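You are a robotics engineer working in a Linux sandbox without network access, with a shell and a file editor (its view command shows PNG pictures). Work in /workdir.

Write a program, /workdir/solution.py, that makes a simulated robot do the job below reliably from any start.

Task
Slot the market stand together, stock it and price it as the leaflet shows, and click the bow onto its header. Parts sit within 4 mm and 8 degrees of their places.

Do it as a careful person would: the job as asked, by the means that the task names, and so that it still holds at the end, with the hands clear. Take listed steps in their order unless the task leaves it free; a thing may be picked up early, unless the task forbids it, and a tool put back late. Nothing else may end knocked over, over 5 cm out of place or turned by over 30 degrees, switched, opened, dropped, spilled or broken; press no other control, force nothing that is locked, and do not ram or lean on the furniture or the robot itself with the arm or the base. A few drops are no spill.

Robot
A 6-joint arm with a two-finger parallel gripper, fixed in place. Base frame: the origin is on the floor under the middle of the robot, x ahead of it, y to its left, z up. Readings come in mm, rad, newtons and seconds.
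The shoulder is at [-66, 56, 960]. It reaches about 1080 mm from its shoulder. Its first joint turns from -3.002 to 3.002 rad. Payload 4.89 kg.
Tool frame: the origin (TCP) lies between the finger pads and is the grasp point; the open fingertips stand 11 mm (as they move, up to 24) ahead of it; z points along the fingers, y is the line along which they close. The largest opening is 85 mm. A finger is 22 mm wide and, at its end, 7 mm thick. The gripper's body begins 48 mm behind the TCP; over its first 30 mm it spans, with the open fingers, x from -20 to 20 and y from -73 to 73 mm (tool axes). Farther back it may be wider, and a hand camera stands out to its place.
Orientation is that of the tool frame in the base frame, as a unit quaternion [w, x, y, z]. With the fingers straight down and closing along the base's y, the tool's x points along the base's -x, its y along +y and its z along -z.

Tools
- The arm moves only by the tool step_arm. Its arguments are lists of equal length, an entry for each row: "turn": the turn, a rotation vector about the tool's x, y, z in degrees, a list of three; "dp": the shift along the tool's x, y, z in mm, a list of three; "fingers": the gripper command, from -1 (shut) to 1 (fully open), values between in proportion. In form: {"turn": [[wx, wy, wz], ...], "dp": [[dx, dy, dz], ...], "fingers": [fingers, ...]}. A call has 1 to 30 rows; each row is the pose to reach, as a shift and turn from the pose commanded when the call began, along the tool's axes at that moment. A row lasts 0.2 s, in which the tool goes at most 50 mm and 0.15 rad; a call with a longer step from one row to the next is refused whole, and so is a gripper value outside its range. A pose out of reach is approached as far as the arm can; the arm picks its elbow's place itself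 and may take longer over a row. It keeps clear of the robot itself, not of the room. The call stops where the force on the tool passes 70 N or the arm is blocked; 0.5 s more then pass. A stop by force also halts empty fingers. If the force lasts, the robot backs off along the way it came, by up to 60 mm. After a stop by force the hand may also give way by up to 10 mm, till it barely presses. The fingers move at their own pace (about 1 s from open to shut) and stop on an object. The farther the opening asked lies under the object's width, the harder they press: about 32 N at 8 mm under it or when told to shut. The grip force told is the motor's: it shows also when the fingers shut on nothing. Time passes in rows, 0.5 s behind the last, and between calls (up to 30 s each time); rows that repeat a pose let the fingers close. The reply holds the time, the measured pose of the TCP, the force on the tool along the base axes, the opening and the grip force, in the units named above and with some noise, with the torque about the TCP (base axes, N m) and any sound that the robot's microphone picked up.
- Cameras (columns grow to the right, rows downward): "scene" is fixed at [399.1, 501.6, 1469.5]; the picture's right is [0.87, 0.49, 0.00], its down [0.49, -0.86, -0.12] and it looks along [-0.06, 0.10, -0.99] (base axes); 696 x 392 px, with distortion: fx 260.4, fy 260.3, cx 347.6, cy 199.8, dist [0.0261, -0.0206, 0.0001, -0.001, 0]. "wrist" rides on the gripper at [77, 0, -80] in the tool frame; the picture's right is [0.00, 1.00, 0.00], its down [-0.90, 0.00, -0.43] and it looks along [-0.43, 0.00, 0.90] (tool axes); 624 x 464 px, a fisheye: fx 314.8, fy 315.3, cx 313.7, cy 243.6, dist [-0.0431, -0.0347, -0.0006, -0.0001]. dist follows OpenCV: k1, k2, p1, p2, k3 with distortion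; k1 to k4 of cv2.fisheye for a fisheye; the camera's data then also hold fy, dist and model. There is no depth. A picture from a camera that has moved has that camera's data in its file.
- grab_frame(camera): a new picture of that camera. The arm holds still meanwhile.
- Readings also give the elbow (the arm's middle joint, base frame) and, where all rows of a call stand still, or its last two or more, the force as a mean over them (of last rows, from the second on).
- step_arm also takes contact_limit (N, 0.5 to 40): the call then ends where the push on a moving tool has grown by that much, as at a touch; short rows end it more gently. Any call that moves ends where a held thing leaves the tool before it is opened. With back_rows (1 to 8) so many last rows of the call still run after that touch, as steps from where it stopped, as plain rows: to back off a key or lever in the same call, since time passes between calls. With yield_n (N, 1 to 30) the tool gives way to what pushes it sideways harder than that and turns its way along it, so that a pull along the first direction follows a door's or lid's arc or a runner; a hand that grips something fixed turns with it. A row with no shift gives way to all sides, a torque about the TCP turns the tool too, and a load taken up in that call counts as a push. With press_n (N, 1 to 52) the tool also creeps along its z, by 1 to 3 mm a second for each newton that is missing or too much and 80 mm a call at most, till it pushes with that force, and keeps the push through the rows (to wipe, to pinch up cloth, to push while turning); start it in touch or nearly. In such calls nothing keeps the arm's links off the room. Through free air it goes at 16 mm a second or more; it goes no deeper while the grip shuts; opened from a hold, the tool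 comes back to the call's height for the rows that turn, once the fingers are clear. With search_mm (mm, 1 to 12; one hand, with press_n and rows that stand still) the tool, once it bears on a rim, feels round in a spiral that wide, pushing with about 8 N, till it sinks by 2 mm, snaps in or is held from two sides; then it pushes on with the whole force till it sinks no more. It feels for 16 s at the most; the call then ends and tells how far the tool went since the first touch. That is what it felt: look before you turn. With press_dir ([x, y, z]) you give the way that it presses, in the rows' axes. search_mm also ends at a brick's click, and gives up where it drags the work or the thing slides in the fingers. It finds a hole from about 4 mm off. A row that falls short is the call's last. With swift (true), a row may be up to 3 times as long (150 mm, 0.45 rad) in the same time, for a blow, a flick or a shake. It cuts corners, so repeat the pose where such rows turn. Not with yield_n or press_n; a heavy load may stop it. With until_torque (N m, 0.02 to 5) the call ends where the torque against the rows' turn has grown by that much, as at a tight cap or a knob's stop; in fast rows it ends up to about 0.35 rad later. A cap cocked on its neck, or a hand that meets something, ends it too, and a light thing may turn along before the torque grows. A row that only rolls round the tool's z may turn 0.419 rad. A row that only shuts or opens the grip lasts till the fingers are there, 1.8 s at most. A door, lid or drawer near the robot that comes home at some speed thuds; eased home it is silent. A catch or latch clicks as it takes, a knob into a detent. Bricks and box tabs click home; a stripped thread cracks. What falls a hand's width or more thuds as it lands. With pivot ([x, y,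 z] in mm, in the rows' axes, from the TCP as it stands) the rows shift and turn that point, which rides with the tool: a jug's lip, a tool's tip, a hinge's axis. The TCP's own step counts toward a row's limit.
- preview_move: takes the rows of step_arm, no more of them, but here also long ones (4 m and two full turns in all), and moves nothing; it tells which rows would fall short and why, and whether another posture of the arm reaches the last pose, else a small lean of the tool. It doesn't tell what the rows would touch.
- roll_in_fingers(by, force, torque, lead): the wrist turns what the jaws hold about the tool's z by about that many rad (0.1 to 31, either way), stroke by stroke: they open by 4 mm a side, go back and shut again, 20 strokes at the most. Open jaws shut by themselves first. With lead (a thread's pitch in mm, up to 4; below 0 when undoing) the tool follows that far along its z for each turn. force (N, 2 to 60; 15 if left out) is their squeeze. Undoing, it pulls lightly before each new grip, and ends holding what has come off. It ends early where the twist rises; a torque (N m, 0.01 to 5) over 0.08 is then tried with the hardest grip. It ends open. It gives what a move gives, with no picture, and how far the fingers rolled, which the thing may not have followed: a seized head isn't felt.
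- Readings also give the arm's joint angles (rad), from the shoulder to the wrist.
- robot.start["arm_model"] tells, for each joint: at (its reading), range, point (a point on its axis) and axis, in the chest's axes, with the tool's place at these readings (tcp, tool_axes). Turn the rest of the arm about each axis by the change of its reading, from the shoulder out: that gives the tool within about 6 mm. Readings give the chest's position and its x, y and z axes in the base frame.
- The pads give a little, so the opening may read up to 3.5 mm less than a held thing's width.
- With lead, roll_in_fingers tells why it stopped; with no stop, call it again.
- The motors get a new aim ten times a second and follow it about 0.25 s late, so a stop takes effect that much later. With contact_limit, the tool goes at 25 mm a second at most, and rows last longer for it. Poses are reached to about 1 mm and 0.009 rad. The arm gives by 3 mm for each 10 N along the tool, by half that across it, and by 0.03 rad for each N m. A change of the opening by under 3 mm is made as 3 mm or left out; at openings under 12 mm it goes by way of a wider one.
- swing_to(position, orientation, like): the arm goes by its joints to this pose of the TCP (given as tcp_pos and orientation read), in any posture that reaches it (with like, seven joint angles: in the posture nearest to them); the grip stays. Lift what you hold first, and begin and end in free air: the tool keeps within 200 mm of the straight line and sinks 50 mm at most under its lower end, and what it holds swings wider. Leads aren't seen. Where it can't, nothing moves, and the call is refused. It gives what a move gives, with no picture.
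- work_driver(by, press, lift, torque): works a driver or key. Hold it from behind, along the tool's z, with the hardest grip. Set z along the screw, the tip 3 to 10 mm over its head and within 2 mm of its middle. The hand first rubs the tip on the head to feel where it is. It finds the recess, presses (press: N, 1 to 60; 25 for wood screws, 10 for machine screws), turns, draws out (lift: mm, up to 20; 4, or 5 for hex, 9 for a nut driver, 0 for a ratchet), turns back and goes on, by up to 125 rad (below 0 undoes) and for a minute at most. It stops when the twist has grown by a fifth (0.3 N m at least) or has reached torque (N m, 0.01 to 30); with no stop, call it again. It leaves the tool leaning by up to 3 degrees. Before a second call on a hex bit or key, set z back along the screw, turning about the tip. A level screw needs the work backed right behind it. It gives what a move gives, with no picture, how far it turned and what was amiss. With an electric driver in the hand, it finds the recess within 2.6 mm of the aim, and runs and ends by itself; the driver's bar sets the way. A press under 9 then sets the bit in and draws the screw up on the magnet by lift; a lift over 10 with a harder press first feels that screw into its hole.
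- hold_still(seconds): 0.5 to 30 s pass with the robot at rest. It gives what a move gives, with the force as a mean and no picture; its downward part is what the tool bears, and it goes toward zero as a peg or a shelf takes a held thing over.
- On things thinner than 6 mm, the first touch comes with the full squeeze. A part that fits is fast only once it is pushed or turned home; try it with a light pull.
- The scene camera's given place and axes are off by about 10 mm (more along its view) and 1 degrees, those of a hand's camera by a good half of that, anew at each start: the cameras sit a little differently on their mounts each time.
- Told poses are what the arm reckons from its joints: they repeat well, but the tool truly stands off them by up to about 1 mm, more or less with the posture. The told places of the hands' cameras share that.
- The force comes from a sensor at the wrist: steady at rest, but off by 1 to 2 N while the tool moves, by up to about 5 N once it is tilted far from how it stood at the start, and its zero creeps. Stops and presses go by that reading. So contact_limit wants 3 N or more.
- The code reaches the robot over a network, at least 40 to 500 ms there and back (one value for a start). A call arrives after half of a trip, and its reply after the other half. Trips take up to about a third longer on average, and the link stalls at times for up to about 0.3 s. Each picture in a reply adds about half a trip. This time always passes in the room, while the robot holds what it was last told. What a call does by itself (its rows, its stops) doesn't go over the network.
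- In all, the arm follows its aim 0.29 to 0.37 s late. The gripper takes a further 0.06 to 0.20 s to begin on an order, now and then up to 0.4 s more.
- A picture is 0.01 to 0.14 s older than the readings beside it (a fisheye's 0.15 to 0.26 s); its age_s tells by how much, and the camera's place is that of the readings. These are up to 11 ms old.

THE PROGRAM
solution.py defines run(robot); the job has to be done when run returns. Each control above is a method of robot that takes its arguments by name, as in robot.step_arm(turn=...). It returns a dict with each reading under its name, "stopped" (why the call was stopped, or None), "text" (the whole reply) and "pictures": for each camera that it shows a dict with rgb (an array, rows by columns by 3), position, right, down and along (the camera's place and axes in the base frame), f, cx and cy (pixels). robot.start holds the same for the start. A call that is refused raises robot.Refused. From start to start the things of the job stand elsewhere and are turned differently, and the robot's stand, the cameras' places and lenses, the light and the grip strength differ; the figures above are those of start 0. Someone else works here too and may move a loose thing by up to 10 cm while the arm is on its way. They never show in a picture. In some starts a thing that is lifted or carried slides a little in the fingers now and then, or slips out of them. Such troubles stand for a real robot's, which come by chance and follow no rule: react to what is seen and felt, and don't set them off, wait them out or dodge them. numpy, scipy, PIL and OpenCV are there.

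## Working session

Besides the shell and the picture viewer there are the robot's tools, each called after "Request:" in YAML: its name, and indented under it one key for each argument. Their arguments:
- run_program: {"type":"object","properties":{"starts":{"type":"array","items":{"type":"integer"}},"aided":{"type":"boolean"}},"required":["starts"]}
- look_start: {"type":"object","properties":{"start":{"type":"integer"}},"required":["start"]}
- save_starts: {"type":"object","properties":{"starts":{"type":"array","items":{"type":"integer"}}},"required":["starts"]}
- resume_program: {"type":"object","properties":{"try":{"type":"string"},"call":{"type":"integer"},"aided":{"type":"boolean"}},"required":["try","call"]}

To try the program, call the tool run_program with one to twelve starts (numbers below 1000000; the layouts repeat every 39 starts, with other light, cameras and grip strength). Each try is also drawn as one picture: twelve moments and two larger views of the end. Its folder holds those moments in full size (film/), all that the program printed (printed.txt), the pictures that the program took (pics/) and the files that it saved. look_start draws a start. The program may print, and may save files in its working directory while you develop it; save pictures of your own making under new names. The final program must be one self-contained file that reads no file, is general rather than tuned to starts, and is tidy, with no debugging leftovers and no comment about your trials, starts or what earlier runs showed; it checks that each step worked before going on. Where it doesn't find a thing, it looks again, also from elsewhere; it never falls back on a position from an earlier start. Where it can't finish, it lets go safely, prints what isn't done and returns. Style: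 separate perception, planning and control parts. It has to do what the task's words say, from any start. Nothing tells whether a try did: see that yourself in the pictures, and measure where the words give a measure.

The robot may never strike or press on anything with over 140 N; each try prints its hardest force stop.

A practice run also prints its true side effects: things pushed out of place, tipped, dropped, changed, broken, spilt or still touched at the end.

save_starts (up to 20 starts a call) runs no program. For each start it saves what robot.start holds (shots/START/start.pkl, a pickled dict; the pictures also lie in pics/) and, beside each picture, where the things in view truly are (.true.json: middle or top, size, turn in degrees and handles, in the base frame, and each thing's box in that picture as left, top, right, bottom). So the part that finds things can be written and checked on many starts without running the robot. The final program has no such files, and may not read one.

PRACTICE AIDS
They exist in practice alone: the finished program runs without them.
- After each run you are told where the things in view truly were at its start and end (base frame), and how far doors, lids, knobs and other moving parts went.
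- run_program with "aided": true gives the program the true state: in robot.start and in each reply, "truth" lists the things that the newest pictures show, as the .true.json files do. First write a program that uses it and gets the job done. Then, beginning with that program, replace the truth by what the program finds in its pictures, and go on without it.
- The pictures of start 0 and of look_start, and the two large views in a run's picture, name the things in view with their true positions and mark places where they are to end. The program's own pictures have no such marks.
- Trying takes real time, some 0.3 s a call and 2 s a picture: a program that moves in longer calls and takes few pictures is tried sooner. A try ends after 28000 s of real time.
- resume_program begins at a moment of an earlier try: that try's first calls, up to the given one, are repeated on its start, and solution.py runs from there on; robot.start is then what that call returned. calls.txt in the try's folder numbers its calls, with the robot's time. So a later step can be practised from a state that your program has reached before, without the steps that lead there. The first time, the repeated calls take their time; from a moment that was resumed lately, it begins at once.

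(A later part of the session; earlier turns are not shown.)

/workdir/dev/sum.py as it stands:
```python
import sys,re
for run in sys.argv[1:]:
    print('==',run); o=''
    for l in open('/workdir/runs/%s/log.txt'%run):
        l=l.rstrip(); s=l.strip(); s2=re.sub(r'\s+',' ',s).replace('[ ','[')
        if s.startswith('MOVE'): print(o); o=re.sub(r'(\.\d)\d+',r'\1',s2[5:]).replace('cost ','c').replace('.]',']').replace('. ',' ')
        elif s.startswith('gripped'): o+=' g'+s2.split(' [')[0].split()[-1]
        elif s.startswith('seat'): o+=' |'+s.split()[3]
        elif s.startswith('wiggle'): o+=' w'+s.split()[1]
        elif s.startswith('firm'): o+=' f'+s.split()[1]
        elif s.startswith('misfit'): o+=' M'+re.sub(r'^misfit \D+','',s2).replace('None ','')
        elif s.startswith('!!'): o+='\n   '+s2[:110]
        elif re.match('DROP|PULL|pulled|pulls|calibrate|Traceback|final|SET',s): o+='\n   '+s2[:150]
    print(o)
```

Request:
run_program:
  starts: [1201,1502,1551,1351]
  aided: true

```text
start 1201: the program ran to its end; ended at 1148 s after 804 calls; force stops 0; side effects: stand bow on the floor; picture: runs/036_start1201/film.png
truly, at the start (base frame, mm): plywood stand base middle [510.0, 676.0, 769.0], turned -46.0 degrees; stepped side middle [638.0, 559.0, 884.0], turned -45.0 degrees; stepped side middle [663.0, 534.0, 884.0], turned -45.0 degrees; pink header board middle [849.0, 590.0, 799.0], turned -45.0 degrees; teal name strip middle [828.0, 569.0, 781.0], turned -45.0 degrees; white stand shelf middle [202.0, 842.0, 783.0], turned 134.0 degrees; pink bath fizzer middle [713.0, 422.0, 790.0], turned -45.0 degrees; blue bath fizzer middle [757.0, 378.0, 790.0], turned -45.0 degrees; yellow bath fizzer middle [669.0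, 465.0, 790.0], turned -45.0 degrees; yellow price card middle [667.0, 389.0, 792.0], turned -45.0 degrees; white stand shelf middle [296.0, 891.0, 783.0], turned -46.0 degrees; green votive candle middle [803.0, 425.0, 793.0], turned -45.0 degrees; orange votive candle middle [715.0, 512.0, 793.0], turned -45.0 degrees; purple votive candle middle [759.0, 469.0, 793.0], turned -45.0 degrees; green price card middle [707.0, 349.0, 792.0], turned -45.0 degrees; white stand shelf middle [358.0, 950.0, 783.0], turned -46.0 degrees
truly, at the end (base frame, mm): plywood stand base middle [484.0, 651.0, 769.0], turned -46.0 degrees; stepped side middle [405.0, 731.0, 883.0], turned -46.0 degrees; stepped side middle [560.0, 569.0, 883.0], turned -46.0 degrees; pink header board middle [557.0, 723.0, 992.0], turned -46.0 degrees; teal name strip middle [408.0, 578.0, 794.0], turned -46.0 degrees; white stand shelf middle [436.0, 606.0, 815.0], turned -46.0 degrees; pink bath fizzer middle [382.0, 663.0, 835.0], turned 14.0 degrees; blue bath fizzer middle [418.0, 625.0, 835.0], turned 13.0 degrees; yellow bath fizzer middle [454.0, 586.0, 835.0], turned 15.0 degrees; yellow price card middle [484.0, 545.0, 836.0], turned -46.0 degrees; white stand shelf middle [481.0, 649.0, 850.0], turned -46.0 degrees; green votive candle middle [427.0, 705.0, 872.0], turned -45.0 degrees; orange votive candle middle [463.0, 666.0, 872.0], turned -47.0 degrees; purple votive candle middle [499.0, 630.0, 872.0], turned -47.0 degrees; green price card middle [530.0, 587.0, 871.0], turned -46.0 degrees; white stand shelf middle [526.0, 692.0, 885.0], turned -46.0 degrees
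Not done: bow, as it was not found.
calls 804 pics 155 cpu 61 time 1147.5

start 1502: the program ran to its end; ended at 1006 s after 678 calls; force stops 0; side effects: none; picture: runs/036_start1502/film.png
truly, at the start (base frame, mm): plywood stand base middle [509.0, 637.0, 769.0], turned -45.0 degrees; stepped side middle [621.0, 476.0, 884.0], turned -42.0 degrees; stepped side middle [648.0, 452.0, 884.0], turned -42.0 degrees; pink header board middle [830.0, 517.0, 799.0], turned -42.0 degrees; teal name strip middle [811.0, 496.0, 781.0], turned -42.0 degrees; white stand shelf middle [191.0, 810.0, 783.0], turned -44.0 degrees; pink bath fizzer middle [703.0, 343.0, 790.0], turned -42.0 degrees; blue bath fizzer middle [749.0, 301.0, 790.0], turned -42.0 degrees; yellow bath fizzer middle [657.0, 384.0, 790.0], turned -42.0 degrees; yellow price card middle [658.0, 308.0, 792.0], turned -42.0 degrees; white stand shelf middle [250.0, 871.0, 783.0], turned -44.0 degrees; green votive candle middle [793.0, 350.0, 793.0], turned -42.0 degrees; orange votive candle middle [701.0, 433.0, 793.0], turned -42.0 degrees; purple votive candle middle [747.0, 392.0, 793.0], turned -42.0 degrees; green price card middle [700.0, 270.0, 792.0], turned -42.0 degrees; white stand shelf middle [309.0, 933.0, 783.0], turned -44.0 degrees
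truly, at the end (base frame, mm): plywood stand base middle [484.0, 611.0, 769.0], turned -45.0 degrees; stepped side middle [404.0, 690.0, 883.0], turned -45.0 degrees; stepped side middle [563.0, 532.0, 883.0], turned -45.0 degrees; pink header board middle [556.0, 685.0, 992.0], turned -45.0 degrees; teal name strip middle [410.0, 537.0, 794.0], turned -45.0 degrees; white stand shelf middle [244.0, 748.0, 781.0], turned -30.0 degrees; pink bath fizzer middle [383.0, 620.0, 835.0], turned 19.0 degrees; blue bath fizzer middle [419.0, 584.0, 835.0], turned 15.0 degrees; yellow bath fizzer middle [457.0, 547.0, 835.0], turned 15.0 degrees; yellow price card middle [489.0, 504.0, 836.0], turned -45.0 degrees; white stand shelf middle [438.0, 565.0, 815.0], turned -45.0 degrees; green votive candle middle [427.0, 665.0, 872.0], turned -44.0 degrees; orange votive candle middle [464.0, 629.0, 872.0], turned -49.0 degrees; purple votive candle middle [501.0, 592.0, 872.0], turned -46.0 degrees; green price card middle [534.0, 551.0, 871.0], turned -45.0 degrees; white stand shelf middle [482.0, 610.0, 850.0], turned -45.0 degrees
Not done: back shelf, as there is no way to take it.
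Not done: blue lotion, as what it rests on is missing.
Not done: pink lotion, as what it rests on is missing.
Not done: green lotion, as what it rests on is missing.
Not done: green card, as it does not sit right.
Not done: blue card, as what it rests on is missing.
calls 678 pics 134 cpu 58 time 1005.3

start 1551: the program ran to its end; ended at 1226 s after 846 calls; force stops 0; side effects: none; picture: runs/036_start1551/film.png
truly, at the start (base frame, mm): plywood stand base middle [437.0, 703.0, 769.0], turned -44.0 degrees; stepped side middle [568.0, 580.0, 884.0], turned -50.0 degrees; stepped side middle [592.0, 553.0, 884.0], turned -50.0 degrees; pink header board middle [781.0, 593.0, 799.0], turned -50.0 degrees; teal name strip middle [759.0, 574.0, 781.0], turned -50.0 degrees; white stand shelf middle [159.0, 837.0, 783.0], turned -43.0 degrees; pink bath fizzer middle [631.0, 437.0, 790.0], turned -50.0 degrees; blue bath fizzer middle [671.0, 390.0, 790.0], turned -50.0 degrees; yellow bath fizzer middle [591.0, 485.0, 790.0], turned -50.0 degrees; yellow price card middle [583.0, 409.0, 792.0], turned -50.0 degrees; white stand shelf middle [217.0, 899.0, 783.0], turned -43.0 degrees; green votive candle middle [722.0, 433.0, 793.0], turned -50.0 degrees; orange votive candle middle [642.0, 527.0, 793.0], turned -50.0 degrees; purple votive candle middle [682.0, 480.0, 793.0], turned -50.0 degrees; green price card middle [619.0, 365.0, 792.0], turned -50.0 degrees; white stand shelf middle [275.0, 961.0, 783.0], turned -43.0 degrees
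truly, at the end (base frame, mm): plywood stand base middle [412.0, 677.0, 769.0], turned -45.0 degrees; stepped side middle [491.0, 597.0, 883.0], turned -45.0 degrees; stepped side middle [331.0, 755.0, 883.0], turned -45.0 degrees; pink header board middle [484.0, 750.0, 992.0], turned -45.0 degrees; teal name strip middle [338.0, 602.0, 794.0], turned -45.0 degrees; white stand shelf middle [366.0, 631.0, 815.0], turned -45.0 degrees; pink bath fizzer middle [311.0, 687.0, 835.0], turned 16.0 degrees; blue bath fizzer middle [347.0, 650.0, 835.0], turned 17.0 degrees; yellow bath fizzer middle [385.0, 613.0, 835.0], turned 15.0 degrees; yellow price card middle [416.0, 570.0, 836.0], turned -45.0 degrees; white stand shelf middle [410.0, 676.0, 850.0], turned -45.0 degrees; green votive candle middle [354.0, 730.0, 872.0], turned -43.0 degrees; orange votive candle middle [391.0, 694.0, 872.0], turned -45.0 degrees; purple votive candle middle [429.0, 658.0, 872.0], turned -44.0 degrees; green price card middle [460.0, 615.0, 871.0], turned -45.0 degrees; white stand shelf middle [453.0, 720.0, 885.0], turned -45.0 degrees
Not done: pink lotion, as there is no way to take it.
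calls 846 pics 169 cpu 64 time 1226.2

start 1351: the program ran to its end; ended at 2245 s after 1457 calls; force stops 0; side effects: none; picture: runs/036_start1351/film.png
truly, at the start (base frame, mm): plywood stand base middle [297.0, 707.0, 769.0], turned -45.0 degrees; stepped side middle [416.0, 569.0, 884.0], turned -45.0 degrees; stepped side middle [442.0, 543.0, 884.0], turned -45.0 degrees; pink header board middle [627.0, 599.0, 799.0], turned -45.0 degrees; teal name strip middle [607.0, 578.0, 781.0], turned -45.0 degrees; white stand shelf middle [16.0, 858.0, 783.0], turned -45.0 degrees; pink bath fizzer middle [491.0, 431.0, 790.0], turned -45.0 degrees; blue bath fizzer middle [526.0, 379.0, 790.0], turned 151.0 degrees; yellow bath fizzer middle [447.0, 475.0, 790.0], turned -45.0 degrees; yellow price card middle [444.0, 399.0, 792.0], turned -45.0 degrees; white stand shelf middle [76.0, 918.0, 783.0], turned -45.0 degrees; green votive candle middle [581.0, 434.0, 793.0], turned -45.0 degrees; orange votive candle middle [494.0, 522.0, 793.0], turned -45.0 degrees; purple votive candle middle [537.0, 478.0, 793.0], turned -45.0 degrees; green price card middle [485.0, 359.0, 792.0], turned -45.0 degrees; white stand shelf middle [152.0, 945.0, 783.0], turned -45.0 degrees
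truly, at the end (base frame, mm): plywood stand base middle [297.0, 708.0, 769.0], turned -45.0 degrees; stepped side middle [376.0, 628.0, 883.0], turned -45.0 degrees; stepped side middle [218.0, 787.0, 883.0], turned -45.0 degrees; pink header board middle [370.0, 780.0, 992.0], turned -45.0 degrees; teal name strip middle [223.0, 634.0, 794.0], turned -45.0 degrees; white stand shelf middle [252.0, 663.0, 815.0], turned -45.0 degrees; pink bath fizzer middle [197.0, 718.0, 835.0], turned 17.0 degrees; blue bath fizzer middle [233.0, 682.0, 835.0], turned -178.0 degrees; yellow bath fizzer middle [271.0, 644.0, 835.0], turned -15.0 degrees; yellow price card middle [302.0, 602.0, 836.0], turned -45.0 degrees; white stand shelf middle [296.0, 707.0, 850.0], turned -45.0 degrees; green votive candle middle [240.0, 761.0, 872.0], turned -42.0 degrees; orange votive candle middle [278.0, 725.0, 872.0], turned -43.0 degrees; purple votive candle middle [315.0, 688.0, 872.0], turned -42.0 degrees; green price card middle [347.0, 648.0, 871.0], turned -45.0 degrees; white stand shelf middle [339.0, 750.0, 885.0], turned -45.0 degrees
Not done: green card, as it does not sit right.
calls 1457 pics 225 cpu 111 time 2245.2
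```

```bash
cd /workdir && python dev/sum.py 036_start1201 036_start1502 | sed -E 's/ \[[-0-9. ]+\]$//' | cut -c1-210 | grep -vE "^(.* )?(fizzer|candle|lotion|card) c[0-9.]+ \[[^]]*\] 0 [0-9.]+ \[[^]]*\] g[0-9.]+ \|[-0-9.]+ f[-0-9.]+ M"
```

```text
== 036_start1201

   calibrate 0.6803833842277527 [-1.8 -0.7 6. ]
   calibrate 0.8722766637802124 [-1.9 -0. 6.2] [-0. -0.3 0.6] 3
left side c0.0 [0 -3 64] 0 20.0 [0 -0 16] g6.0 |0.6 f0.6 M0.70 [0.2 -0.2 0.1]
right side c0.0 [0 -3 64] 0 20.0 [0 -0 2] g6.0 |0.5 f0.5 M0.83 [0.1 0.2 -0.1]
   pulls name strip [(100.0, 0, 0), (7.3, 0, 25)]
   PULL tray [-17.6 -17.8 -0. ] cost 56.6 g12.0
   pulled 0.6744338274002075 [-0. -24.1 -0. ] [0. 0. 0.] [-0.2 0.2 -0. ]
name strip c9.4 [-8 0 18] 6 12 [-1 -5 -79] g6.0 |1.0 f1.0 M0.69 0.81 [0.3 -0.2 0. ]
middle shelf c0.5 [0 0 1] 0 70.0 [0 -0 100] g56.0 |0.3 f0.2 M0.89 [-0.3 0.7 0. ]
   pulls header [(100.0, 0, 0), (102.0, 20, 0), (104.0, 40, 0), (105.0, 0, 25), (107.0, 20, 25), (109.0, 40, 25), (110.0, 0, 50), (112.0, 20, 50), (19.9,
   PULL middle shelf [-28.9 -27.7 -0. ] cost 0.4 g56.0
   pulled 0.6701946258544922 [-0.1 -36.5 -0. ] [0. 0. 0.2] [-0.1 1.1 -0. ]
front shelf c0.4 [-2 0 1] 0 70.0 [2 10 -81] g56.0 |0.6 f0.5 M0.88 [0.1 0.2 -0.1]
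back shelf c5.3 [17 0 2] 9 73.1 [3 20 -83] g57.6 |11.2 w6.7 w4.5 f-5.4 M0.87 [0.8 0.1 -0.2]
yellow card c0.5 [0 0 33] 0 16.0 [0 -0 94] g2.0 |10.0 w7.5 w2.7 f2.6 M0.85 0.77 [-1. -0.9 0.3]
   pulls header [(100.0, 0, 0), (105.0, 0, 25), (16.1, 0, 50), (20.4, 0, 80)]
   PULL tray [-35.2 -35.5 -0. ] cost 0.3 g12.0
   pulled 0.7878822088241577 [0.6 -49.6 -0. ] [0. 0. -0.5] [0.7 0.8 -0. ]
header c6.1 [-45 0 38] 6 30.4 [6 34 101] g6.0 |-1.2 f-1.2 M0.80 0.85 [0.3 0.2 -0.4]
bow c6.2 [0 -3 36] 0.0 85
   !! call 687 966.5 [748.4, 243.3, 788.2] 66.0 stopped in row 1: the held thing left the tool; the commanded pos g66.0
   !! call 688 967.9 [748.0, 243.3, 804.5] 64.7 stopped in row 3: the held thing left the tool; the commanded pos
   DROP bow [508.7 -121.5 28.8]
   SET bow it slipped out of the fingers
   !! call 689 969.1 [748.2, 243.5, 844.1] 64.7 heard: thud
   SET bow it was not found
   SET bow it was not found
   final review M0.65 0.99 [0. 0.5 1.3] [0.1 -0.2 60.1] M0.81 1.0 [-0.2 0.8 0.4] [0.6 0.9 60.1] M0.68 1.0 [0. 0.3 0.5] [0.3 -0. 60.1] M0.69 0.88 [1.1 -1.2 0.2] [-0.8 -0.3 0.1] M0.66 0.64 [1. -1.5 0.1] [-0.8 -0.
   final review M0.65 0.99 [0.1 1.4 0.5] [0.5 0.2 60.1] M0.77 1.0 [-0.4 0.8 0.3] [0.8 1.4 60.1] M0.71 1.0 [0.1 0.4 0.6] [0.5 -0.1 60.1] M0.72 0.89 [1.4 -1.4 0.1] [-0.8 -0.6 0.1] M0.62 0.62 [1.1 -1.5 0.1] [-0.8 
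   PULL tray [51. 52.8 0. ] cost 0.3 g12.0
   pulled 0.8445383906364441 [-2.8 74.7 0. ] [0. 0. -0.1] [-0.2 1.2 0. ]
   SET not done bow it was not found
== 036_start1502

   calibrate 0.5994290113449097 [8. -1.7 4.1]
   calibrate 0.8393251895904541 [7.8 -1.5 4.1] [-0.1 0.5 -0.5] 3
left side c0.0 [0 -3 64] 0 20.0 [0 -0 14] g6.1 |0.4 f0.3 M0.71 [-0.1 -0.1 0.4]
right side c0.0 [0 -3 64] 0 20.0 [0 -0 -2] g6.1 |0.6 f0.6 M0.75 [0.2 0.3 0.3]
   pulls name strip [(0.6, 0, 0)]
name strip c8.8 [1 0 18] 6 12 [-1 -5 97] g6.1 |9.1 w6.5 w2.9 f-1.2 M0.65 0.86 [0.2 0.2 0.7]
middle shelf c0.3 [0 0 1] 0 70.0 [0 -0 -83] g56.1
   !! call 157 239.0 [270.5, 746.1, 862.3] 26.9 stopped in row 9: the held thing left the tool; the commanded pos
   DROP middle shelf [-244.9 -92. 81.2]
   SET front shelf it slipped out of the fingers
   SET astray yellow fizzer 0.20597627276193134
front shelf c0.3 [0 0 1] 0 70.0 [0 -0 -83] g56.1 |0.6 f0.6 M0.89 [0.1 0.5 0.4]
   pulls header [(100.0, 0, 0), (102.0, 20, 0), (7.5, 40, 0), (105.0, 0, 25), (11.9, 20, 25)]
   PULL front shelf [-28.3 -28.3 -0. ] cost 0.5 g56.1
   pulled 0.6593343019485474 [0.3 -36.7 -0. ] [0. 0. 0.2] [0.2 0.8 -0. ]
   SET middle shelf there is no place to look from
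back shelf c2.7 [-4 0 2] 3 71.0 [3 30 -84] g56.5 |7.6 w3.6 f1.0 M0.89 [0.3 -0.2 0.2]
   SET back shelf there is no way to take it
   SET back shelf there is no way to take it
   SET yellow card it does not sit right
   pulls header [(3.9, 0, 0)]
header c3.9 [-1 0 36] 6 30.4 [0 5 96] g6.1 |-0.3 f-0.3 M0.78 0.81 [-0.3 -0.4 -0.2]
bow c0.1 [0 -1 29] 0 85 [5 -1 6] g63.2
   !! call 649 968.2 [555.3, 684.0, 1058.6] 77.3 heard: snap |1.6 M0.50 1.0 [-0.2 -0.4 0.6]
   final review M0.57 0.99 [-0.5 0.6 0.8] [0.7 0.2 60.3] M0.78 1.0 [-1. 1.1 0.2] [0.9 0.5 60. ] M0.66 1.0 [-0. 1.2 0.7] [0.8 -0.2 60. ] M0.73 0.9 [0.9 1.1 0.9] [0.1 0. 0.1] M0.63 0.61 [0. 0.6 0.7] [-0.3 0.5 0. 
   final review M0.64 0.98 [-0.2 1.1 1.1] [1.8 -0.1 60.2] M0.80 1.0 [-1.1 1.1 0.5] [1.6 0.7 60. ] M0.72 1.0 [-0.1 1.4 1. ] [1.6 -0.8 60. ] M0.72 0.89 [0.7 1.2 0.8] [-0. 0.3 0.1] M0.61 0.6 [-0.1 0.8 0.8] [-0. 0.
   SET not done back shelf there is no way to take it
   SET not done blue lotion what it rests on is missing
   SET not done pink lotion what it rests on is missing
   SET not done green lotion what it rests on is missing
   SET not done green card it does not sit right
   SET not done blue card what it rests on is missing
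```

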